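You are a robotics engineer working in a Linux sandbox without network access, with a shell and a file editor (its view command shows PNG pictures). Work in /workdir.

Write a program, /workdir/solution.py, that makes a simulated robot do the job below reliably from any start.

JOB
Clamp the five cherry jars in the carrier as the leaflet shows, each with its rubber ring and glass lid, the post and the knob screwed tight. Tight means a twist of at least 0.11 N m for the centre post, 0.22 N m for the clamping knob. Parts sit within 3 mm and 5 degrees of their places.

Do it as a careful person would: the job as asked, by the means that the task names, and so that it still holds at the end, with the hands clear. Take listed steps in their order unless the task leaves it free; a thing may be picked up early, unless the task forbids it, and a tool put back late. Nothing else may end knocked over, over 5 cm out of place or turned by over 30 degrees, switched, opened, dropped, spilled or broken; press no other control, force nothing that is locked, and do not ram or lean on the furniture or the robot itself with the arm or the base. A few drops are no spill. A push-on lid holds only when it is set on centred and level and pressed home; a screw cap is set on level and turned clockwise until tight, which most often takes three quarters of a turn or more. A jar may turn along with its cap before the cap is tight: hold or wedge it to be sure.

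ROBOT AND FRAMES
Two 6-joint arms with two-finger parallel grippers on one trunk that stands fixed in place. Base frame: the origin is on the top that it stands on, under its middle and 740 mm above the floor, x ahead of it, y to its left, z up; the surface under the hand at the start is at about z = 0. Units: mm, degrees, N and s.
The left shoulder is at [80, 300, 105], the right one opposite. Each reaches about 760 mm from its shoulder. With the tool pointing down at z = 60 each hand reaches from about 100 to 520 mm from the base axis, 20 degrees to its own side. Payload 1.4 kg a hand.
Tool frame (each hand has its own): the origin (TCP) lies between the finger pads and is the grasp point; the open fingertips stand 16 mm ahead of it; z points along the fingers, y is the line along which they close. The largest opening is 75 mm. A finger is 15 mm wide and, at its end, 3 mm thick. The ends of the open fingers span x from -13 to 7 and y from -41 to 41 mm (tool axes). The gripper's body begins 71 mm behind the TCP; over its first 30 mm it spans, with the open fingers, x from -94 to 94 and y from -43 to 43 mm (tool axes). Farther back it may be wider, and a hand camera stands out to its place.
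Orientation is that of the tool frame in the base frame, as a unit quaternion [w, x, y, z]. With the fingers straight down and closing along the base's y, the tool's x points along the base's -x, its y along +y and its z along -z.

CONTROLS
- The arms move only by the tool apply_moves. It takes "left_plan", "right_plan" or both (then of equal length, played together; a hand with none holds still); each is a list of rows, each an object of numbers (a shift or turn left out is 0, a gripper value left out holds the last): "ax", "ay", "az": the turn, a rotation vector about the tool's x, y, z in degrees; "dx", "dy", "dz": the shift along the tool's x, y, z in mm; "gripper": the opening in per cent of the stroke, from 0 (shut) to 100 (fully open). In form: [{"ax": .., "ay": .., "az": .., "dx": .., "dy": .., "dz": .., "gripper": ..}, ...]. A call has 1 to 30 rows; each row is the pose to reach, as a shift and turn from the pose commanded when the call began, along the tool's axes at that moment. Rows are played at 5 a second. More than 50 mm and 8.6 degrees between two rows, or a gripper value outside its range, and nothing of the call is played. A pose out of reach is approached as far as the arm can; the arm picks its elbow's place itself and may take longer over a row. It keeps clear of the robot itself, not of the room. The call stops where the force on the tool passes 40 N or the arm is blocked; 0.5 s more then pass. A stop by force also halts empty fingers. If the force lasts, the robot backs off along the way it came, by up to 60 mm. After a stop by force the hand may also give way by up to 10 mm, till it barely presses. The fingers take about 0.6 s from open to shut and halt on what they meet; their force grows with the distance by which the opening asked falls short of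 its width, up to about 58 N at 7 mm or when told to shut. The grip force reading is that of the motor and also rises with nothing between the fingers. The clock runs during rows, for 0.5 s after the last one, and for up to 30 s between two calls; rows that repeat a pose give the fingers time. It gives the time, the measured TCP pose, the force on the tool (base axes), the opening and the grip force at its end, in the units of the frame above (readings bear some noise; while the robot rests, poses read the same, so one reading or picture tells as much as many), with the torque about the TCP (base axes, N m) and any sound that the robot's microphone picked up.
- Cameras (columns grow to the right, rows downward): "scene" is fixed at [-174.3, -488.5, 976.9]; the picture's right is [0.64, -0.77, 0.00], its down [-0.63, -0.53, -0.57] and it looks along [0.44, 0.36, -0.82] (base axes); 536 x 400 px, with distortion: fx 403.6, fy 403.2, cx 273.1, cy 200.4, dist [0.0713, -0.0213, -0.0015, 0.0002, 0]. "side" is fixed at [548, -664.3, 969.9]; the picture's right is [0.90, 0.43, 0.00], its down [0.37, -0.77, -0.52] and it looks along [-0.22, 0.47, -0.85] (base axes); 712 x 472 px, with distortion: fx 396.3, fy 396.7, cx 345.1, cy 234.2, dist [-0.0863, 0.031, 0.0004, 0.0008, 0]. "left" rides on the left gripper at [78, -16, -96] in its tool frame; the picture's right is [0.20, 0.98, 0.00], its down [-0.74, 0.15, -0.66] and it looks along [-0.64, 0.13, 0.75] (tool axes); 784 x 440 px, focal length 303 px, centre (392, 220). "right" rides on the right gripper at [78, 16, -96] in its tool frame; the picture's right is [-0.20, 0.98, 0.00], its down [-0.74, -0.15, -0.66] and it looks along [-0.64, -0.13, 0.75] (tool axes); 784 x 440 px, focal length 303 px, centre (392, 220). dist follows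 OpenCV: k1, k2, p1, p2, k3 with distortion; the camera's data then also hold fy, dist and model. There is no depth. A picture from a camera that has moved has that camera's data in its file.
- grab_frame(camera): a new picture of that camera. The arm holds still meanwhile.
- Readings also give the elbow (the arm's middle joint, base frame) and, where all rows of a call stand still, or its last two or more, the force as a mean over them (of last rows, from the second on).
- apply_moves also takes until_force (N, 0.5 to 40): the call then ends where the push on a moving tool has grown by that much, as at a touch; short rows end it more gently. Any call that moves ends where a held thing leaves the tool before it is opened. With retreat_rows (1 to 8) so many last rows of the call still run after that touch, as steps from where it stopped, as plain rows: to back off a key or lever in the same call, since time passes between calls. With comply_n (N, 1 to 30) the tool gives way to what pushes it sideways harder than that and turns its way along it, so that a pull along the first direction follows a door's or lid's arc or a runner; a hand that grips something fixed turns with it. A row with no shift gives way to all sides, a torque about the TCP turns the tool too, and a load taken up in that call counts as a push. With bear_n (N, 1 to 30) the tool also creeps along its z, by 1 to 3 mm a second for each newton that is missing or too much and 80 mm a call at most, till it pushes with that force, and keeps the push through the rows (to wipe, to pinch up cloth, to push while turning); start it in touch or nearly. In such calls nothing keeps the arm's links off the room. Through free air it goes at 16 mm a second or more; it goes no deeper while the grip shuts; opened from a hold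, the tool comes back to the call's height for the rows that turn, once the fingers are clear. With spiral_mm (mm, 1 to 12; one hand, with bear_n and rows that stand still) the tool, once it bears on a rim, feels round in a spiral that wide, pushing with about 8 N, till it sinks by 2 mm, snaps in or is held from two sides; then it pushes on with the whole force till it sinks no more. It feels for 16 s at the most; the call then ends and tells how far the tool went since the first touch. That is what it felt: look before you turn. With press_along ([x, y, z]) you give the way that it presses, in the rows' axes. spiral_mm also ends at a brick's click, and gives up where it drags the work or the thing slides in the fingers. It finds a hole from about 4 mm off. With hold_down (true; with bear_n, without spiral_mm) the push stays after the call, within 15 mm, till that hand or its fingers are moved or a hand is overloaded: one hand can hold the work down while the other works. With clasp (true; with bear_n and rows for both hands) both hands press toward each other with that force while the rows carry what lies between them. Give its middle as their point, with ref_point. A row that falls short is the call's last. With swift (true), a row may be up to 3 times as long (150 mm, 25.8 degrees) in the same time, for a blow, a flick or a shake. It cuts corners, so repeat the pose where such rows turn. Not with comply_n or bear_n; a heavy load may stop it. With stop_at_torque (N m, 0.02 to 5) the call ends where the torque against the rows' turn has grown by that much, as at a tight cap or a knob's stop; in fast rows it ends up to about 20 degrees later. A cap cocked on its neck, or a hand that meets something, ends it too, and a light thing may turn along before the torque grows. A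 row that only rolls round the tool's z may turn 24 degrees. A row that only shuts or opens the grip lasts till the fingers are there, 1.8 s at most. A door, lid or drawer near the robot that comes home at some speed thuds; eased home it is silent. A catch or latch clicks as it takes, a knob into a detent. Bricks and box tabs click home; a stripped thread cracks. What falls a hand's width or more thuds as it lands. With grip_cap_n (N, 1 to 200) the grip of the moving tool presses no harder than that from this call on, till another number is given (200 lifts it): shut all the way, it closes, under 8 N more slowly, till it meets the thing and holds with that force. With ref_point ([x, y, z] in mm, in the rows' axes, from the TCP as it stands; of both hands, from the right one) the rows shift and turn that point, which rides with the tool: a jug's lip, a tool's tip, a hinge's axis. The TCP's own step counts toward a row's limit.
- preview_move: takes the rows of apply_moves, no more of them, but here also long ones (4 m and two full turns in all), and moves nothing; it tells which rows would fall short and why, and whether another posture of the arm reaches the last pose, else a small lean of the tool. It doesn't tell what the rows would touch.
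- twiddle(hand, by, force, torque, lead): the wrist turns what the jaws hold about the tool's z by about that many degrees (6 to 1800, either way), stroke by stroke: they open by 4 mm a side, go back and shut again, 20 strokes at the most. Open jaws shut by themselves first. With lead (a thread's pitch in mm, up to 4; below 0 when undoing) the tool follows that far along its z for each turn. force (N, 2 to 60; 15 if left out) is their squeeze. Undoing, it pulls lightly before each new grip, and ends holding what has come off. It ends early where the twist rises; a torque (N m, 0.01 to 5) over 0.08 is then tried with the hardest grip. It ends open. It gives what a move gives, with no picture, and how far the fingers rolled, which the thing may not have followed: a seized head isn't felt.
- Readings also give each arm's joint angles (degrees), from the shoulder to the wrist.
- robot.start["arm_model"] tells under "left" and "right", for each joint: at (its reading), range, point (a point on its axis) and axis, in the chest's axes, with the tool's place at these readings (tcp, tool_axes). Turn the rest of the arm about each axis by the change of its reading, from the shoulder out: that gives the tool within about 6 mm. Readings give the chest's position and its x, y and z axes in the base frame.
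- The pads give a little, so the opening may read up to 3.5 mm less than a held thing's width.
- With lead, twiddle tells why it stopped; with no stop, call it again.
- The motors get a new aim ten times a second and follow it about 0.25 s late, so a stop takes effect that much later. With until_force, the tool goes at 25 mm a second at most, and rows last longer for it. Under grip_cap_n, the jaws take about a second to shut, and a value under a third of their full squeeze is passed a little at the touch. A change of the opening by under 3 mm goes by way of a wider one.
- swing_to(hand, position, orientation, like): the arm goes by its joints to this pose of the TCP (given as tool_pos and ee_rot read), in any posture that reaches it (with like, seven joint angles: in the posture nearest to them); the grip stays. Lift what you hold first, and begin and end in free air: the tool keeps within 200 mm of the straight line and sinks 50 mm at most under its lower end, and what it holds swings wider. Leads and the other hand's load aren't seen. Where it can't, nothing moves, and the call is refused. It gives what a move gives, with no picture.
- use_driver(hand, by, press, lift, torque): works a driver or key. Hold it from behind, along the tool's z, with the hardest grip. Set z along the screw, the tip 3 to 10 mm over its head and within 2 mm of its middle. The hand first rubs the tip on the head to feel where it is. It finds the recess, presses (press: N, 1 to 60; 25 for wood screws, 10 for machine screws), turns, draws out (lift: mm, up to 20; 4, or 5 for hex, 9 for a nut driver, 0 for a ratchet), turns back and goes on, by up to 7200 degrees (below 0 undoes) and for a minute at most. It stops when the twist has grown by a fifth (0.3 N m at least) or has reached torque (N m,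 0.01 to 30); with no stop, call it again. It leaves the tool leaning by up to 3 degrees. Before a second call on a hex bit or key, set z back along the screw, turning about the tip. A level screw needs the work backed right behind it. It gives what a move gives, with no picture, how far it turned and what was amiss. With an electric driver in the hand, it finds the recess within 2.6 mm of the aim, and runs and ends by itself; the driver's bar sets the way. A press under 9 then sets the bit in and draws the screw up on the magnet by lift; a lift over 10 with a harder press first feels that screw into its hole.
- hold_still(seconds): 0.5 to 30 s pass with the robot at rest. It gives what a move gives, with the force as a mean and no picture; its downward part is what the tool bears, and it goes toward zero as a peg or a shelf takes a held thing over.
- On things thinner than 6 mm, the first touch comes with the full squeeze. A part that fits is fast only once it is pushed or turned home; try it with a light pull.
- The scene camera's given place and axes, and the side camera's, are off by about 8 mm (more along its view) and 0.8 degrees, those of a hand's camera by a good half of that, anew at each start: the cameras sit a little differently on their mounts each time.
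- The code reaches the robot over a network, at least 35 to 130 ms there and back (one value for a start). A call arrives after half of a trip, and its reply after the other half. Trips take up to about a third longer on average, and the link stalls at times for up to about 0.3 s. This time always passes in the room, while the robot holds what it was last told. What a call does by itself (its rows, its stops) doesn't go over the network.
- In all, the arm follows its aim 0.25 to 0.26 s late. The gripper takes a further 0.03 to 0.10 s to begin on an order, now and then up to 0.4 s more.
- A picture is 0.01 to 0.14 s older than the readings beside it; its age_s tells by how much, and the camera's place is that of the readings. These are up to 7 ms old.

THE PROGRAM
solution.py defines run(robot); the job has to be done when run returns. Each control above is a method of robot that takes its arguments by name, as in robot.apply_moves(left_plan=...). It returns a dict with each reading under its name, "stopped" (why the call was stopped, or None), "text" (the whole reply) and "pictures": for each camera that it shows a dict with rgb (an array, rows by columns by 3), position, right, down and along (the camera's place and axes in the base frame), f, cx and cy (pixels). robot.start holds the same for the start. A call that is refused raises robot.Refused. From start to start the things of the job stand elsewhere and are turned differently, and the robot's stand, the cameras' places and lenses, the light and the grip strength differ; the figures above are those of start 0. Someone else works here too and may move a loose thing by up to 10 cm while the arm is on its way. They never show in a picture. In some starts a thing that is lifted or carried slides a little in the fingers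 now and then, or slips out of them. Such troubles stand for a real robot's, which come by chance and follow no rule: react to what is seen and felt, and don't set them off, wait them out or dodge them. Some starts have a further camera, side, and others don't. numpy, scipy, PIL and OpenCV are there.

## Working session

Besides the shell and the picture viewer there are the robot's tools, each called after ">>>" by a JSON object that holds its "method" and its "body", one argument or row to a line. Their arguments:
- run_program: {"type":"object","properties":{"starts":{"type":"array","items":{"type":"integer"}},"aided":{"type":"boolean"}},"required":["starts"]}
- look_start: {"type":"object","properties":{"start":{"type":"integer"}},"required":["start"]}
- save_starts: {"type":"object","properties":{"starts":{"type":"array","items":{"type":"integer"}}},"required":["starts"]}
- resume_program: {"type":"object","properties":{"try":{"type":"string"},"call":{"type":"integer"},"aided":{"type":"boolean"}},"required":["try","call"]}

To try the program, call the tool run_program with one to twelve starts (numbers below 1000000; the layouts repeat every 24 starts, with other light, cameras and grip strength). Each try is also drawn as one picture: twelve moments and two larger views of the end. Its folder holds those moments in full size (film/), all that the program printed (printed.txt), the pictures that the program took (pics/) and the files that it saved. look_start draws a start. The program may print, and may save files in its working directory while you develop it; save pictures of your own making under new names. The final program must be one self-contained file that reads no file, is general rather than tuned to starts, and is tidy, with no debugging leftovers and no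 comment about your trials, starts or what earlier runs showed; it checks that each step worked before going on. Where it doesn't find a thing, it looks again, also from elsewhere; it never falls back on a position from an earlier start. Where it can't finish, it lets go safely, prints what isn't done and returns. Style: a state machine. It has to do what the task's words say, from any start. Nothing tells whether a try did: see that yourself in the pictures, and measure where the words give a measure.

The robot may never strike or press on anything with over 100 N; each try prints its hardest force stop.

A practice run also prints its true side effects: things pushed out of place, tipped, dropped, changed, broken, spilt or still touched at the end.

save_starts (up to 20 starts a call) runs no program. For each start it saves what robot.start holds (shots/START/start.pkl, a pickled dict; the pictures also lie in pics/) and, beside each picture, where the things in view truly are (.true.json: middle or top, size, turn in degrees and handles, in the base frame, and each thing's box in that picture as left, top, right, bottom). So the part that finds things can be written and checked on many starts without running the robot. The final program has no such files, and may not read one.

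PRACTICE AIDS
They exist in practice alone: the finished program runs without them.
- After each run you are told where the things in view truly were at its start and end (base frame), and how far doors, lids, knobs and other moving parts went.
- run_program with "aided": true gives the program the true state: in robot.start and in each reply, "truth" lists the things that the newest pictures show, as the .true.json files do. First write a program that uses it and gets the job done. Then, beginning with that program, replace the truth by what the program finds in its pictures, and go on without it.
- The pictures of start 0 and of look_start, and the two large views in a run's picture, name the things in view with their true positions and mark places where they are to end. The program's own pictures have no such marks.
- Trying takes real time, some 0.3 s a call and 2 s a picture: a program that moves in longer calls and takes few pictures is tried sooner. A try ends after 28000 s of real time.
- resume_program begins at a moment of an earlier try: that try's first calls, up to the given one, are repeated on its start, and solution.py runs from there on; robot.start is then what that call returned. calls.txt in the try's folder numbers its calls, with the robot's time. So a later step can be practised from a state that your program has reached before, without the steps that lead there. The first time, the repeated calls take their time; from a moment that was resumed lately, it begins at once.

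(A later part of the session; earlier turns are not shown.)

>>> {"method": "run_program", "body": {
  "starts": [48,50,53,59,60,63,64,65,67,68,69,70],
  "aided": true
}}

```text
start 48: the program ran to its end; ended at 439 s after 175 calls; force stops 0; side effects: none; picture: runs/025_start48/film.png
truly, at the start (base frame, mm): jar carrier middle [302.0, -48.0, 11.0], turned -80.0 degrees; cherry jar middle [366.0, 282.0, 38.0], turned 0.0 degrees; rubber ring middle [513.0, 394.0, 18.0], turned 176.0 degrees; glass lid middle [184.0, -499.0, 7.0], turned 73.0 degrees; cherry jar middle [248.0, 194.0, 38.0], turned 130.0 degrees; rubber ring middle [507.0, 314.0, 18.0], turned 176.0 degrees; glass lid middle [162.0, -372.0, 7.0], turned -24.0 degrees; cherry jar middle [692.0, 243.0, 38.0], turned -174.0 degrees; rubber ring middle [501.0, 234.0, 18.0], turned 176.0 degrees; glass lid middle [648.0, -426.0, 7.0], turned 36.0 degrees; cherry jar middle [180.0, 327.0, 38.0], turned -131.0 degrees; rubber ring middle [496.0, 154.0, 18.0], turned 176.0 degrees; glass lid middle [150.0, -226.0, 7.0], turned 71.0 degrees; cherry jar middle [196.0, 428.0, 38.0], turned 43.0 degrees; rubber ring middle [490.0, 75.0, 18.0], turned 176.0 degrees; glass lid middle [275.0, -353.0, 7.0], turned -73.0 degrees
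truly, at the end (base frame, mm): jar carrier middle [302.0, -48.0, 11.0], turned -80.0 degrees; cherry jar middle [366.0, 282.0, 38.0], turned 0.0 degrees; rubber ring middle [513.0, 394.0, 18.0], turned 176.0 degrees; glass lid middle [184.0, -499.0, 7.0], turned 73.0 degrees; cherry jar middle [248.0, 194.0, 38.0], turned 130.0 degrees; rubber ring middle [507.0, 314.0, 18.0], turned 176.0 degrees; glass lid middle [162.0, -372.0, 7.0], turned -24.0 degrees; cherry jar middle [692.0, 243.0, 38.0], turned -174.0 degrees; rubber ring middle [501.0, 234.0, 18.0], turned 176.0 degrees; glass lid middle [648.0, -426.0, 7.0], turned 36.0 degrees; cherry jar middle [180.0, 327.0, 38.0], turned -131.0 degrees; rubber ring middle [496.0, 154.0, 18.0], turned 176.0 degrees; glass lid middle [150.0, -226.0, 7.0], turned 71.0 degrees; cherry jar middle [196.0, 428.0, 38.0], turned 43.0 degrees; rubber ring middle [490.0, 75.0, 18.0], turned 176.0 degrees; glass lid middle [275.0, -353.0, 7.0], turned -73.0 degrees
Trouble in the step 'seat': stopped in row 1 (right hand): the held thing left the tool; the commanded pose is now the measured one
Not done: post
Not done: jar
Not done: ring
Not done: lid
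Not done: star
Not done: washer
Not done: knob

start 50: the program ran to its end; ended at 1397 s after 739 calls; force stops 0; side effects: none; picture: runs/025_start50/film.png
truly, at the start (base frame, mm): jar carrier middle [255.0, -142.0, 11.0], turned 4.0 degrees; cherry jar middle [241.0, 24.0, 38.0], turned 158.0 degrees; rubber ring middle [515.0, 271.0, 18.0], turned 178.0 degrees; glass lid middle [270.0, -543.0, 7.0], turned -158.0 degrees; cherry jar middle [126.0, 104.0, 38.0], turned -123.0 degrees; rubber ring middle [512.0, 191.0, 18.0], turned 178.0 degrees; glass lid middle [585.0, -582.0, 7.0], turned 32.0 degrees; cherry jar middle [218.0, 310.0, 38.0], turned 74.0 degrees; rubber ring middle [509.0, 112.0, 18.0], turned 178.0 degrees; glass lid middle [125.0, -463.0, 7.0], turned -110.0 degrees; cherry jar middle [369.0, 30.0, 38.0], turned 166.0 degrees; rubber ring middle [506.0, 32.0, 18.0], turned 178.0 degrees; glass lid middle [428.0, -159.0, 7.0], turned 75.0 degrees; cherry jar middle [254.0, 167.0, 38.0], turned 67.0 degrees; rubber ring middle [503.0, -48.0, 18.0], turned 178.0 degrees; glass lid middle [262.0, -347.0, 7.0], turned 91.0 degrees
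truly, at the end (base frame, mm): jar carrier middle [255.0, -142.0, 11.0], turned 3.0 degrees; cherry jar middle [297.0, -192.0, 46.0], turned 167.0 degrees; rubber ring middle [300.0, -195.0, 75.0], turned -51.0 degrees; glass lid middle [222.0, -198.0, 83.0], turned -71.0 degrees; cherry jar middle [316.0, -117.0, 46.0], turned -173.0 degrees; rubber ring middle [187.0, -125.0, 75.0], turned 166.0 degrees; glass lid middle [316.0, -118.0, 83.0], turned 83.0 degrees; cherry jar middle [192.0, -126.0, 46.0], turned 174.0 degrees; rubber ring middle [320.0, -116.0, 75.0], turned 22.0 degrees; glass lid middle [192.0, -125.0, 83.0], turned 70.0 degrees; cherry jar middle [221.0, -198.0, 46.0], turned -179.0 degrees; rubber ring middle [250.0, -72.0, 75.0], turned 93.0 degrees; glass lid middle [250.0, -77.0, 83.0], turned 169.0 degrees; cherry jar middle [251.0, -77.0, 46.0], turned 81.0 degrees; rubber ring middle [219.0, -202.0, 75.0], turned -122.0 degrees; glass lid middle [297.0, -192.0, 83.0], turned 62.0 degrees
Trouble in the step 'search': there is no clear way
Trouble in the step 'search': there is no clear way
Trouble in the step 'search': there is no clear way
Not done: washer
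Not done: knob

start 53: the program ran to its end; ended at 1594 s after 808 calls; force stops 0; side effects: none; picture: runs/025_start53/film.png
truly, at the start (base frame, mm): jar carrier middle [321.0, -56.0, 11.0], turned -90.0 degrees; cherry jar middle [27.0, 147.0, 38.0], turned -101.0 degrees; rubber ring middle [463.0, 269.0, 18.0], turned -173.0 degrees; glass lid middle [259.0, -547.0, 7.0], turned 46.0 degrees; cherry jar middle [300.0, 261.0, 38.0], turned -177.0 degrees; rubber ring middle [473.0, 190.0, 18.0], turned -173.0 degrees; glass lid middle [239.0, -294.0, 7.0], turned 79.0 degrees; cherry jar middle [205.0, 320.0, 38.0], turned 179.0 degrees; rubber ring middle [483.0, 110.0, 18.0], turned -173.0 degrees; glass lid middle [247.0, -211.0, 7.0], turned 176.0 degrees; cherry jar middle [334.0, 116.0, 38.0], turned -145.0 degrees; rubber ring middle [492.0, 31.0, 18.0], turned -173.0 degrees; glass lid middle [217.0, -382.0, 7.0], turned 124.0 degrees; cherry jar middle [112.0, 57.0, 38.0], turned -63.0 degrees; rubber ring middle [502.0, -49.0, 18.0], turned -173.0 degrees; glass lid middle [332.0, -350.0, 7.0], turned -51.0 degrees
truly, at the end (base frame, mm): jar carrier middle [321.0, -56.0, 11.0], turned -90.0 degrees; cherry jar middle [341.0, -118.0, 46.0], turned 13.0 degrees; rubber ring middle [342.0, -122.0, 76.0], turned -69.0 degrees; glass lid middle [387.0, -56.0, 84.0], turned 89.0 degrees; cherry jar middle [268.0, -96.0, 46.0], turned 13.0 degrees; rubber ring middle [265.0, -99.0, 76.0], turned -145.0 degrees; glass lid middle [269.0, -18.0, 84.0], turned -58.0 degrees; cherry jar middle [268.0, -19.0, 46.0], turned -37.0 degrees; rubber ring middle [265.0, -17.0, 76.0], turned 144.0 degrees; glass lid middle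 [341.0, -117.0, 84.0], turned 156.0 degrees; cherry jar middle [340.0, 6.0, 46.0], turned -151.0 degrees; rubber ring middle [392.0, -57.0, 76.0], turned -3.0 degrees; glass lid middle [268.0, -95.0, 84.0], turned -107.0 degrees; cherry jar middle [388.0, -56.0, 46.0], turned -92.0 degrees; rubber ring middle [341.0, 10.0, 76.0], turned 73.0 degrees; glass lid middle [341.0, 5.0, 84.0], turned 29.0 degrees
Trouble in the step 'grasp': the arm falls short of a pose
Trouble in the step 'grasp': the arm falls short of a pose
Trouble in the step 'grasp': the arm falls short of a pose
Trouble in the step 'grasp': the arm falls short of a pose
Trouble in the step 'grasp': the arm falls short of a pose
Trouble in the step 'grasp': the arm falls short of a pose
Trouble in the step 'grasp': the arm falls short of a pose
Not done: star
Not done: washer
Not done: knob

start 59: the program ran to its end; ended at 1517 s after 827 calls; force stops 0; side effects: none; picture: runs/025_start59/film.png
truly, at the start (base frame, mm): jar carrier middle [267.0, 32.0, 11.0], turned -88.0 degrees; cherry jar middle [160.0, -133.0, 38.0], turned -61.0 degrees; rubber ring middle [428.0, 394.0, 18.0], turned 179.0 degrees; glass lid middle [273.0, -152.0, 7.0], turned 53.0 degrees; cherry jar middle [87.0, 163.0, 38.0], turned -38.0 degrees; rubber ring middle [427.0, 314.0, 18.0], turned 179.0 degrees; glass lid middle [366.0, -230.0, 7.0], turned 16.0 degrees; cherry jar middle [305.0, 303.0, 38.0], turned -46.0 degrees; rubber ring middle [426.0, 234.0, 18.0], turned 179.0 degrees; glass lid middle [370.0, -494.0, 7.0], turned -178.0 degrees; cherry jar middle [337.0, 498.0, 38.0], turned -64.0 degrees; rubber ring middle [425.0, 154.0, 18.0], turned 179.0 degrees; glass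 lid middle [182.0, -466.0, 7.0], turned -130.0 degrees; cherry jar middle [211.0, 239.0, 38.0], turned -150.0 degrees; rubber ring middle [423.0, 74.0, 18.0], turned 179.0 degrees; glass lid middle [44.0, -159.0, 7.0], turned -147.0 degrees
truly, at the end (base frame, mm): jar carrier middle [267.0, 32.0, 11.0], turned -88.0 degrees; cherry jar middle [286.0, 94.0, 46.0], turned -2.0 degrees; rubber ring middle [213.0, -12.0, 75.0], turned -141.0 degrees; glass lid middle [212.0, 70.0, 83.0], turned 155.0 degrees; cherry jar middle [216.0, -9.0, 45.0], turned -130.0 degrees; rubber ring middle [210.0, 71.0, 75.0], turned 146.0 degrees; glass lid middle [332.0, 33.0, 83.0], turned 11.0 degrees; cherry jar middle [332.0, 33.0, 46.0], turned -50.0 degrees; rubber ring middle [288.0, 99.0, 75.0], turned 74.0 degrees; glass lid middle [215.0, -9.0, 83.0], turned 107.0 degrees; cherry jar middle [290.0, -31.0, 45.0], turned 176.0 degrees; rubber ring middle [293.0, -37.0, 75.0], turned -70.0 degrees; glass lid middle [290.0, -30.0, 83.0], turned 59.0 degrees; cherry jar middle [213.0, 69.0, 46.0], turned 39.0 degrees; rubber ring middle [338.0, 32.0, 75.0], turned 1.0 degrees; glass lid middle [286.0, 95.0, 83.0], turned -136.0 degrees
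Trouble in the step 'grasp': stopped in row 5 (right hand): the held thing left the tool; the commanded pose is now the measured one
Trouble in the step 'grasp': the arm falls short of a pose
Trouble in the step 'approach': the arm falls short of a pose

start 60: the program ran to its end; ended at 1399 s after 723 calls; force stops 0; side effects: none; picture: runs/025_start60/film.png
truly, at the start (base frame, mm): jar carrier middle [207.0, -68.0, 11.0], turned -100.0 degrees; cherry jar middle [223.0, 125.0, 38.0], turned -12.0 degrees; rubber ring middle [474.0, 394.0, 18.0], turned -178.0 degrees; glass lid middle [353.0, -452.0, 7.0], turned 7.0 degrees; cherry jar middle [381.0, 205.0, 38.0], turned 37.0 degrees; rubber ring middle [478.0, 314.0, 18.0], turned -178.0 degrees; glass lid middle [253.0, -368.0, 7.0], turned 60.0 degrees; cherry jar middle [260.0, 368.0, 38.0], turned -125.0 degrees; rubber ring middle [481.0, 234.0, 18.0], turned -178.0 degrees; glass lid middle [175.0, -518.0, 7.0], turned -150.0 degrees; cherry jar middle [281.0, 240.0, 38.0], turned 56.0 degrees; rubber ring middle [484.0, 154.0, 18.0], turned -178.0 degrees; glass lid middle [492.0, -69.0, 7.0], turned 63.0 degrees; cherry jar middle [358.0, 399.0, 38.0], turned -174.0 degrees; rubber ring middle [487.0, 74.0, 18.0], turned -178.0 degrees; glass lid middle [337.0, -545.0, 7.0], turned 34.0 degrees
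truly, at the end (base frame, mm): jar carrier middle [207.0, -68.0, 11.0], turned -100.0 degrees; cherry jar middle [239.0, -10.0, 46.0], turned 151.0 degrees; rubber ring middle [217.0, -141.0, 75.0], turned -82.0 degrees; glass lid middle [150.0, -97.0, 83.0], turned -17.0 degrees; cherry jar middle [216.0, -135.0, 45.0], turned -31.0 degrees; rubber ring middle [145.0, -100.0, 75.0], turned -154.0 degrees; glass lid middle [239.0, -9.0, 83.0], turned 165.0 degrees; cherry jar middle [272.0, -79.0, 46.0], turned -177.0 degrees; rubber ring middle [159.0, -17.0, 75.0], turned 133.0 degrees; glass lid middle [162.0, -21.0, 83.0], turned 128.0 degrees; cherry jar middle [149.0, -97.0, 45.0], turned -25.0 degrees; rubber ring middle [277.0, -81.0, 75.0], turned -10.0 degrees; glass lid middle [271.0, -79.0, 83.0], turned -84.0 degrees; cherry jar middle [162.0, -21.0, 46.0], turned -120.0 degrees; rubber ring middle [241.0, -7.0, 75.0], turned 62.0 degrees; glass lid middle [217.0, -136.0, 83.0], turned -41.0 degrees

start 63: the program ran to its end; ended at 691 s after 469 calls; force stops 0; side effects: none; picture: runs/025_start63/film.png
truly, at the start (base frame, mm): jar carrier middle [325.0, -50.0, 11.0], turned -90.0 degrees; cherry jar middle [114.0, 160.0, 38.0], turned 62.0 degrees; rubber ring middle [518.0, 287.0, 18.0], turned 177.0 degrees; glass lid middle [163.0, -258.0, 7.0], turned 86.0 degrees; cherry jar middle [242.0, 384.0, 38.0], turned -60.0 degrees; rubber ring middle [515.0, 207.0, 18.0], turned 177.0 degrees; glass lid middle [188.0, -374.0, 7.0], turned -83.0 degrees; cherry jar middle [289.0, 183.0, 38.0], turned -24.0 degrees; rubber ring middle [511.0, 127.0, 18.0], turned 177.0 degrees; glass lid middle [319.0, -387.0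, 7.0], turned 14.0 degrees; cherry jar middle [361.0, 346.0, 38.0], turned -85.0 degrees; rubber ring middle [507.0, 48.0, 18.0], turned 177.0 degrees; glass lid middle [499.0, -173.0, 7.0], turned 160.0 degrees; cherry jar middle [151.0, -27.0, 38.0], turned -86.0 degrees; rubber ring middle [504.0, -32.0, 18.0], turned 177.0 degrees; glass lid middle [168.0, -117.0, 7.0], turned -90.0 degrees
truly, at the end (base frame, mm): jar carrier middle [325.0, -50.0, 11.0], turned -90.0 degrees; cherry jar middle [114.0, 160.0, 38.0], turned 62.0 degrees; rubber ring middle [518.0, 287.0, 18.0], turned 177.0 degrees; glass lid middle [163.0, -258.0, 7.0], turned 86.0 degrees; cherry jar middle [242.0, 384.0, 38.0], turned -60.0 degrees; rubber ring middle [515.0, 207.0, 18.0], turned 177.0 degrees; glass lid middle [188.0, -374.0, 7.0], turned -83.0 degrees; cherry jar middle [346.0, 12.0, 46.0], turned -24.0 degrees; rubber ring middle [511.0, 127.0, 18.0], turned 177.0 degrees; glass lid middle [319.0, -387.0, 7.0], turned 14.0 degrees; cherry jar middle [361.0, 346.0, 38.0], turned -85.0 degrees; rubber ring middle [507.0, 48.0, 18.0], turned 177.0 degrees; glass lid middle [499.0, -173.0, 7.0], turned 160.0 degrees; cherry jar middle [273.0, -89.0, 46.0], turned 7.0 degrees; rubber ring middle [504.0, -32.0, 18.0], turned 177.0 degrees; glass lid middle [168.0, -117.0, 7.0], turned -90.0 degrees
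Trouble in the step 'approach': the arm falls short of a pose
Trouble in the step 'recover': the arm falls short of a pose
Trouble in the step 'recover': the arm falls short of a pose
Trouble in the step 'recover': the arm falls short of a pose
Trouble in the step 'recover': the arm falls short of a pose
Trouble in the step 'recover': the arm falls short of a pose
Trouble in the step 'recover': the arm falls short of a pose
Not done: jar
Not done: ring
Not done: lid
Not done: star
Not done: washer
Not done: knob

start 64: the program ran to its end; ended at 1205 s after 752 calls; force stops 0; side effects: none; picture: runs/025_start64/film.png
truly, at the start (base frame, mm): jar carrier middle [325.0, 50.0, 11.0], turned -90.0 degrees; cherry jar middle [295.0, 272.0, 38.0], turned 144.0 degrees; rubber ring middle [495.0, 407.0, 18.0], turned -180.0 degrees; glass lid middle [146.0, -86.0, 7.0], turned 108.0 degrees; cherry jar middle [364.0, 524.0, 38.0], turned -117.0 degrees; rubber ring middle [495.0, 327.0, 18.0], turned -180.0 degrees; glass lid middle [143.0, 94.0, 7.0], turned 68.0 degrees; cherry jar middle [354.0, 379.0, 38.0], turned -175.0 degrees; rubber ring middle [495.0, 247.0, 18.0], turned -180.0 degrees; glass lid middle [227.0, -307.0, 7.0], turned 16.0 degrees; cherry jar middle [261.0, 434.0, 38.0], turned -106.0 degrees; rubber ring middle [495.0, 167.0, 18.0], turned -180.0 degrees; glass lid middle [149.0, -195.0, 7.0], turned -26.0 degrees; cherry jar middle [178.0, 350.0, 38.0], turned 91.0 degrees; rubber ring middle [496.0, 87.0, 18.0], turned -180.0 degrees; glass lid middle [275.0, -408.0, 7.0], turned 5.0 degrees
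truly, at the end (base frame, mm): jar carrier middle [325.0, 50.0, 11.0], turned -90.0 degrees; cherry jar middle [271.0, 89.0, 46.0], turned 58.0 degrees; rubber ring middle [269.0, 9.0, 76.0], turned -144.0 degrees; glass lid middle [344.0, -12.0, 84.0], turned 136.0 degrees; cherry jar middle [390.0, 49.0, 46.0], turned 149.0 degrees; rubber ring middle [267.0, 92.0, 76.0], turned 146.0 degrees; glass lid middle [391.0, 50.0, 84.0], turned -141.0 degrees; cherry jar middle [345.0, -13.0, 46.0], turned 120.0 degrees; rubber ring middle [347.0, 116.0, 76.0], turned 72.0 degrees; glass lid middle [271.0, 89.0, 84.0], turned 153.0 degrees; cherry jar middle [273.0, 12.0, 46.0], turned 68.0 degrees; rubber ring middle [395.0, 48.0, 76.0], turned 0.0 degrees; glass lid middle [149.0, -195.0, 7.0], turned -26.0 degrees; cherry jar middle [345.0, 112.0, 46.0], turned 99.0 degrees; rubber ring middle [348.0, -18.0, 76.0], turned -70.0 degrees; glass lid middle [273.0, 12.0, 84.0], turned -103.0 degrees
Trouble in the step 'grasp': the arm falls short of a pose
Trouble in the step 'approach': the arm falls short of a pose
Trouble in the step 'recover': the arm falls short of a pose
Trouble in the step 'recover': the arm falls short of a pose
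Trouble in the step 'recover': the arm falls short of a pose
Trouble in the step 'recover': the arm falls short of a pose
Trouble in the step 'recover': the arm falls short of a pose
Not done: lid
Not done: star
Not done: washer
Not done: knob

start 65: the program ran to its end; ended at 1503 s after 781 calls; force stops 0; side effects: none; picture: runs/025_start65/film.png
truly, at the start (base frame, mm): jar carrier middle [325.0, 50.0, 11.0], turned -90.0 degrees; cherry jar middle [187.0, 238.0, 38.0], turned 96.0 degrees; rubber ring middle [480.0, 460.0, 18.0], turned -179.0 degrees; glass lid middle [269.0, -161.0, 7.0], turned -89.0 degrees; cherry jar middle [258.0, 512.0, 38.0], turned -149.0 degrees; rubber ring middle [481.0, 380.0, 18.0], turned -179.0 degrees; glass lid middle [129.0, 88.0, 7.0], turned 175.0 degrees; cherry jar middle [607.0, 477.0, 38.0], turned -156.0 degrees; rubber ring middle [482.0, 300.0, 18.0], turned -179.0 degrees; glass lid middle [69.0, -134.0, 7.0], turned 83.0 degrees; cherry jar middle [338.0, 266.0, 38.0], turned -6.0 degrees; rubber ring middle [483.0, 220.0, 18.0], turned -179.0 degrees; glass lid middle [497.0, 21.0, 7.0], turned -143.0 degrees; cherry jar middle [274.0, 373.0, 38.0], turned 54.0 degrees; rubber ring middle [484.0, 140.0, 18.0], turned -179.0 degrees; glass lid middle [358.0, -382.0, 7.0], turned 36.0 degrees
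truly, at the end (base frame, mm): jar carrier middle [325.0, 50.0, 11.0], turned -90.0 degrees; cherry jar middle [346.0, -12.0, 45.0], turned 2.0 degrees; rubber ring middle [347.0, 116.0, 75.0], turned 72.0 degrees; glass lid middle [345.0, -12.0, 83.0], turned -118.0 degrees; cherry jar middle [270.0, 89.0, 46.0], turned -98.0 degrees; rubber ring middle [268.0, 9.0, 75.0], turned -144.0 degrees; glass lid middle [391.0, 50.0, 83.0], turned -99.0 degrees; cherry jar middle [272.0, 12.0, 45.0], turned -105.0 degrees; rubber ring middle [267.0, 91.0, 75.0], turned 145.0 degrees; glass lid middle [271.0, 89.0, 83.0], turned 141.0 degrees; cherry jar middle [391.0, 49.0, 46.0], turned 152.0 degrees; rubber ring middle [395.0, 48.0, 75.0], turned -1.0 degrees; glass lid middle [345.0, 111.0, 83.0], turned 171.0 degrees; cherry jar middle [345.0, 112.0, 46.0], turned 83.0 degrees; rubber ring middle [347.0, -16.0, 75.0], turned -71.0 degrees; glass lid middle [272.0, 12.0, 83.0], turned -165.0 degrees
Trouble in the step 'grasp': the fingers missed the ring

start 67: the program ran to its end; ended at 1453 s after 775 calls; force stops 0; side effects: none; picture: runs/025_start67/film.png
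truly, at the start (base frame, mm): jar carrier middle [325.0, 150.0, 11.0], turned -90.0 degrees; cherry jar middle [352.0, 547.0, 38.0], turned 151.0 degrees; rubber ring middle [479.0, 545.0, 18.0], turned 180.0 degrees; glass lid middle [147.0, 157.0, 7.0], turned 99.0 degrees; cherry jar middle [266.0, 353.0, 38.0], turned 89.0 degrees; rubber ring middle [479.0, 465.0, 18.0], turned 180.0 degrees; glass lid middle [242.0, -182.0, 7.0], turned -50.0 degrees; cherry jar middle [80.0, 468.0, 38.0], turned -61.0 degrees; rubber ring middle [478.0, 385.0, 18.0], turned 180.0 degrees; glass lid middle [603.0, -231.0, 7.0], turned 176.0 degrees; cherry jar middle [574.0, 432.0, 38.0], turned -33.0 degrees; rubber ring middle [477.0, 305.0, 18.0], turned 180.0 degrees; glass lid middle [261.0, -308.0, 7.0], turned -104.0 degrees; cherry jar middle [373.0, 365.0, 38.0], turned -67.0 degrees; rubber ring middle [477.0, 225.0, 18.0], turned 180.0 degrees; glass lid middle [307.0, -43.0, 7.0], turned 150.0 degrees
truly, at the end (base frame, mm): jar carrier middle [325.0, 150.0, 11.0], turned -90.0 degrees; cherry jar middle [345.0, 88.0, 45.0], turned -173.0 degrees; rubber ring middle [395.0, 150.0, 75.0], turned 0.0 degrees; glass lid middle [391.0, 149.0, 83.0], turned -95.0 degrees; cherry jar middle [272.0, 188.0, 46.0], turned 168.0 degrees; rubber ring middle [347.0, 84.0, 75.0], turned -72.0 degrees; glass lid middle [271.0, 188.0, 83.0], turned -21.0 degrees; cherry jar middle [347.0, 213.0, 46.0], turned -105.0 degrees; rubber ring middle [348.0, 217.0, 75.0], turned 73.0 degrees; glass lid middle [346.0, 212.0, 83.0], turned 162.0 degrees; cherry jar middle [271.0, 111.0, 45.0], turned 48.0 degrees; rubber ring middle [267.0, 107.0, 75.0], turned -143.0 degrees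; glass lid middle [271.0, 110.0, 83.0], turned 14.0 degrees; cherry jar middle [390.0, 150.0, 46.0], turned -139.0 degrees; rubber ring middle [269.0, 191.0, 75.0], turned 143.0 degrees; glass lid middle [345.0, 88.0, 83.0], turned 135.0 degrees
Trouble in the step 'carry': there is no clear way
Trouble in the step 'carry': there is no clear way

start 68: the program ran to its end; ended at 1361 s after 645 calls; force stops 0; side effects: none; picture: runs/025_start68/film.png
truly, at the start (base frame, mm): jar carrier middle [258.0, 135.0, 11.0], turned -171.0 degrees; cherry jar middle [238.0, 379.0, 38.0], turned -82.0 degrees; rubber ring middle [464.0, 564.0, 18.0], turned 177.0 degrees; glass lid middle [203.0, -53.0, 7.0], turned -50.0 degrees; cherry jar middle [645.0, 486.0, 38.0], turned 88.0 degrees; rubber ring middle [460.0, 484.0, 18.0], turned 177.0 degrees; glass lid middle [631.0, -178.0, 7.0], turned -42.0 degrees; cherry jar middle [345.0, 326.0, 38.0], turned 31.0 degrees; rubber ring middle [456.0, 404.0, 18.0], turned 177.0 degrees; glass lid middle [278.0, -169.0, 7.0], turned -143.0 degrees; cherry jar middle [373.0, 620.0, 38.0], turned 77.0 degrees; rubber ring middle [453.0, 324.0, 18.0], turned 177.0 degrees; glass lid middle [285.0, -284.0, 7.0], turned 143.0 degrees; cherry jar middle [361.0, 419.0, 38.0], turned 82.0 degrees; rubber ring middle [449.0, 244.0, 18.0], turned 177.0 degrees; glass lid middle [38.0, -118.0, 7.0], turned -59.0 degrees
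truly, at the end (base frame, mm): jar carrier middle [258.0, 135.0, 11.0], turned -171.0 degrees; cherry jar middle [289.0, 193.0, 46.0], turned -100.0 degrees; rubber ring middle [271.0, 64.0, 76.0], turned -80.0 degrees; glass lid middle [203.0, -53.0, 7.0], turned -50.0 degrees; cherry jar middle [199.0, 106.0, 46.0], turned 144.0 degrees; rubber ring middle [347.0, 133.0, 64.0], turned -72.0 degrees; glass lid middle [631.0, -178.0, 7.0], turned -42.0 degrees; cherry jar middle [324.0, 124.0, 46.0], turned 50.0 degrees; rubber ring middle [291.0, 197.0, 76.0], turned 62.0 degrees; glass lid middle [278.0, -169.0, 7.0], turned -143.0 degrees; cherry jar middle [270.0, 70.0, 46.0], turned -52.0 degrees; rubber ring middle [195.0, 104.0, 76.0], turned -153.0 degrees; glass lid middle [285.0, -284.0, 7.0], turned 143.0 degrees; cherry jar middle [213.0, 181.0, 46.0], turned 36.0 degrees; rubber ring middle [210.0, 184.0, 76.0], turned 135.0 degrees; glass lid middle [38.0, -118.0, 7.0], turned -59.0 degrees
Trouble in the step 'carry': stopped in row 8 (left hand): the held thing left the tool; the commanded pose is now the measured one
Trouble in the step 'carry': there is no clear way
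Trouble in the step 'carry': there is no clear way
Trouble in the step 'carry': there is no clear way
Trouble in the step 'carry': there is no clear way
Trouble in the step 'carry': there is no clear way
Trouble in the step 'carry': there is no clear way
Not done: ring
Not done: lid
Not done: star
Not done: washer
Not done: knob

start 69: the program ran to its end; ended at 1463 s after 775 calls; force stops 0; side effects: none; picture: runs/025_start69/film.png
truly, at the start (base frame, mm): jar carrier middle [297.0, 53.0, 11.0], turned -90.0 degrees; cherry jar middle [275.0, 275.0, 38.0], turned 98.0 degrees; rubber ring middle [448.0, 457.0, 18.0], turned -175.0 degrees; glass lid middle [349.0, -310.0, 7.0], turned 151.0 degrees; cherry jar middle [362.0, 259.0, 38.0], turned -10.0 degrees; rubber ring middle [456.0, 377.0, 18.0], turned -175.0 degrees; glass lid middle [173.0, -387.0, 7.0], turned -74.0 degrees; cherry jar middle [174.0, 304.0, 38.0], turned -169.0 degrees; rubber ring middle [463.0, 297.0, 18.0], turned -175.0 degrees; glass lid middle [237.0, -490.0, 7.0], turned 62.0 degrees; cherry jar middle [580.0, 434.0, 38.0], turned 173.0 degrees; rubber ring middle [471.0, 218.0, 18.0], turned -175.0 degrees; glass lid middle [271.0, -176.0, 7.0], turned 58.0 degrees; cherry jar middle [244.0, 446.0, 38.0], turned -81.0 degrees; rubber ring middle [478.0, 138.0, 18.0], turned -175.0 degrees; glass lid middle [152.0, -174.0, 7.0], turned -64.0 degrees
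truly, at the end (base frame, mm): jar carrier middle [297.0, 53.0, 11.0], turned -91.0 degrees; cherry jar middle [318.0, 116.0, 46.0], turned 163.0 degrees; rubber ring middle [239.0, 12.0, 75.0], turned -145.0 degrees; glass lid middle [244.0, 92.0, 83.0], turned 71.0 degrees; cherry jar middle [362.0, 52.0, 46.0], turned 41.0 degrees; rubber ring middle [240.0, 96.0, 75.0], turned 146.0 degrees; glass lid middle [243.0, 15.0, 83.0], turned 170.0 degrees; cherry jar middle [316.0, -9.0, 45.0], turned 32.0 degrees; rubber ring middle [320.0, 121.0, 75.0], turned 71.0 degrees; glass lid middle [315.0, -10.0, 83.0], turned -148.0 degrees; cherry jar middle [243.0, 16.0, 45.0], turned 173.0 degrees; rubber ring middle [366.0, 51.0, 75.0], turned -1.0 degrees; glass lid middle [318.0, 115.0, 83.0], turned -51.0 degrees; cherry jar middle [245.0, 93.0, 46.0], turned 36.0 degrees; rubber ring middle [318.0, -14.0, 75.0], turned -73.0 degrees; glass lid middle [361.0, 53.0, 83.0], turned 59.0 degrees

start 70: the program ran to its end; ended at 1401 s after 718 calls; force stops 0; side effects: none; picture: runs/025_start70/film.png
truly, at the start (base frame, mm): jar carrier middle [233.0, 29.0, 11.0], turned 80.0 degrees; cherry jar middle [340.0, 519.0, 38.0], turned 74.0 degrees; rubber ring middle [434.0, 475.0, 18.0], turned -170.0 degrees; glass lid middle [308.0, -332.0, 7.0], turned 150.0 degrees; cherry jar middle [203.0, 378.0, 38.0], turned -47.0 degrees; rubber ring middle [448.0, 396.0, 18.0], turned -170.0 degrees; glass lid middle [428.0, 52.0, 7.0], turned 118.0 degrees; cherry jar middle [115.0, 420.0, 38.0], turned -17.0 degrees; rubber ring middle [463.0, 318.0, 18.0], turned -170.0 degrees; glass lid middle [611.0, -306.0, 7.0], turned 1.0 degrees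; cherry jar middle [324.0, 229.0, 38.0], turned -2.0 degrees; rubber ring middle [477.0, 239.0, 18.0], turned -170.0 degrees; glass lid middle [179.0, -136.0, 7.0], turned 178.0 degrees; cherry jar middle [207.0, 203.0, 38.0], turned -148.0 degrees; rubber ring middle [491.0, 160.0, 18.0], turned -170.0 degrees; glass lid middle [261.0, -232.0, 7.0], turned 28.0 degrees
truly, at the end (base frame, mm): jar carrier middle [233.0, 29.0, 11.0], turned 80.0 degrees; cherry jar middle [203.0, -29.0, 45.0], turned 122.0 degrees; rubber ring middle [223.0, 100.0, 75.0], turned 99.0 degrees; glass lid middle [279.0, -18.0, 83.0], turned 54.0 degrees; cherry jar middle [291.0, 59.0, 46.0], turned 24.0 degrees; rubber ring middle [163.0, 42.0, 75.0], turned 170.0 degrees; glass lid middle [224.0, 95.0, 83.0], turned 7.0 degrees; cherry jar middle [223.0, 96.0, 46.0], turned 17.0 degrees; rubber ring middle [296.0, 60.0, 75.0], turned 26.0 degrees; glass lid middle [292.0, 58.0, 83.0], turned 28.0 degrees; cherry jar middle [280.0, -17.0, 45.0], turned -47.0 degrees; rubber ring middle [283.0, -21.0, 75.0], turned -46.0 degrees; glass lid middle [204.0, -28.0, 83.0], turned 126.0 degrees; cherry jar middle [167.0, 41.0, 46.0], turned 116.0 degrees; rubber ring middle [201.0, -34.0, 75.0], turned -118.0 degrees; glass lid middle [168.0, 41.0, 83.0], turned -103.0 degrees
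```

```bash
cd /workdir && ls src dev && wc -l src/*.py && cat tmp/mon.txt | tail -5
```

```text
dev:
ba.py
base0.py
bot0.py
build.py
dims.py
e1.py
geo.py
hook.py
kin.py
load.py
show.py
slides.py
tr.py
vis0.py
viz.py
x.py
x1.py
x2.py
x3.py

src:
a_kin.py
b_solids.py
c_parts.py
d_picture.py
e_belief.py
f_scene.py
g_room.py
h_body.py
i_grasp.py
j_job.py
  168 src/a_kin.py
   94 src/b_solids.py
   42 src/c_parts.py
  294 src/d_picture.py
  167 src/e_belief.py
  312 src/f_scene.py
  198 src/g_room.py
  114 src/h_body.py
  226 src/i_grasp.py
  434 src/j_job.py
 2049 total
Mem:            3984        2072         907          13        1259        1912
  RSS %CPU COMMAND
```

```bash
cd /workdir && cat src/h_body.py
```

```text
# ---------------------------------------------------------------- moving

ROW_KEYS = ("dx", "dy", "dz", "ax", "ay", "az")


class Trouble(Exception):
    """A step did not go as planned."""


def paced(hand, qs, steps):
    """Rows along a run of postures, each at most its step (mm) long, with a gentle start and end."""
    if not np.isfinite(qs).all():
        raise Trouble("a pose is out of reach")
    poses = forward(hand, qs)
    moves = vector_of(inv(poses[:-1]) @ poses[1:])
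    steps = np.broadcast_to(steps, len(qs))
    lengths = np.maximum(norm(moves[:, :3]), 5.6 * norm(moves[:, 3:])) / np.minimum(steps[:-1], steps[1:])
    along = np.r_[0, np.cumsum(lengths + 1e-6)]
    weights = np.ones(int(along[-1]) + 3)
    weights[[0, -2, -1]] = .5, .5, 0
    stops = np.cumsum(weights) / weights.sum() * along[-1]
    return np.stack([np.interp(stops, along, joint) for joint in qs.T], 1)


class Body:
    """The robot's controls, in terms of where the tools truly are."""

    def __init__(self, robot, scene):
        self.robot, self.scene = robot, scene
        self.take(robot.start)

    def take(self, reply):
        self.reply = reply
        for hand, arm in self.scene.arms.items():
            read = shift(*reply[hand + "_tool_pos"])
            read[:3, :3] = Rotation.from_quat(np.roll(reply[hand + "_ee_rot"], -1)).as_matrix()
            arm.moved_to(inverse(hand, read))
            arm.gap, arm.bears = reply[hand + "_finger_gap"], reply[hand + "_force"][2]
        return reply

    def attempt(self, arm, qs, gap=None, **options):
        """Play one row for each posture and return why that was stopped, if it was.

        The rows count from the measured pose, which takes out any lasting lag of the soft joints.
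        """
        aim = forward(arm.hand, arm.q)
        for start in range(0, len(qs), 30):
            poses = forward(arm.hand, qs[start:start + 30])
            rows = [dict(zip(ROW_KEYS, map(float, step))) for step in vector_of(inv(aim) @ poses)]
            if gap is not None:
                rows = [dict(row, gripper=min(100 * gap / OPEN, 100.)) for row in rows]
            try:
                reply = self.take(self.robot.apply_moves(**{arm.hand + "_plan": rows}, **options))
            except self.robot.Refused as refusal:
                raise Trouble(f"a move was refused: {refusal}")
            if reply["stopped"]:
                return reply["stopped"]
            aim = poses[-1]
            if "out of reach" in reply["text"] and norm(difference(forward(arm.hand, arm.q), aim)[:3]) > 4:
                arm.barred = np.vstack([arm.barred, qs[-1]])
                return "the arm falls short of a pose"
        return None

    def play(self, arm, qs, gap=None, **options):
        stopped = self.attempt(arm, qs, gap, **options)
        if stopped:
            raise Trouble(stopped)

    def glide(self, arm, pose, step=15.):
        """Move the tool in a straight line."""
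        start = arm.pose
        way = difference(pose, start)
        qs = arm.joints_for(np.array([nudged(start, part * way) for part in np.linspace(0, 1, 9)]))
        self.play(arm, paced(arm.hand, qs, step))

    def settle(self, arm, pose, within, tries=2):
        """Correct the tool's place while the readings put it more than so many mm off."""
        for _ in range(tries):
            if norm(difference(pose, arm.pose)[:3]) > within:
                self.glide(arm, pose)

    def sweep(self, arm, goal):
        """Go straight to a posture, high above the table."""
        self.play(arm, paced(arm.hand, np.linspace(arm.q, goal, 20), 44))

    def travel(self, arm, goal, short=0., gap=None):
        """Go to a posture by a clear way, or stop so far short of it."""
        room = Room(self.scene, arm, gap=max(gap or 0, arm.gap))
        qs = room.route(arm.q, goal) if np.isfinite(goal).all() else None
        if qs is None:
            raise Trouble("there is no clear way")
        if short:
            left = norm(forward(arm.hand, qs)[:, :3, 3] - forward(arm.hand, goal)[:3, 3]) + effort(qs, goal) / 4
            qs = qs[:max(np.argmax(left < 1.25 * short), 1)]
        if len(qs) > 1:
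            self.play(arm, paced(arm.hand, qs, np.clip(room.clearance(qs), 10, 30 if arm.held else 42)), gap)

    def rise(self, arm, height):
        """Go up as far as may be, leaning within the plane of the fingers where the joints need that."""
        leans = turn(Y, np.array([0.] if arm.held else [0, 7, -7, 14, -14, 22, -22]))
        ends = (shift(z=height * np.array([1, .75, .5, .25]))[:, None] @ arm.pose @ leans).reshape(-1, 4, 4)
        qs, room = arm.joints_for(ends), Room(self.scene, arm)
        fine = (joint_room(qs) > 1) & (room.clearance(qs) > min(room.clearance(arm.q)[0] - 3, 3))
        fine = fine if fine.any() else joint_room(qs) > 0
        if fine.any():
            self.glide(arm, ends[fine.argmax()], 9)

    def grip(self, arm, gap, force=200.):
        self.attempt(arm, np.tile(arm.q, (2, 1)), gap, grip_cap_n=force)

    def shoot(self, arm):
        return self.robot.grab_frame(camera=arm.hand)["pictures"][arm.hand]["rgb"]
```

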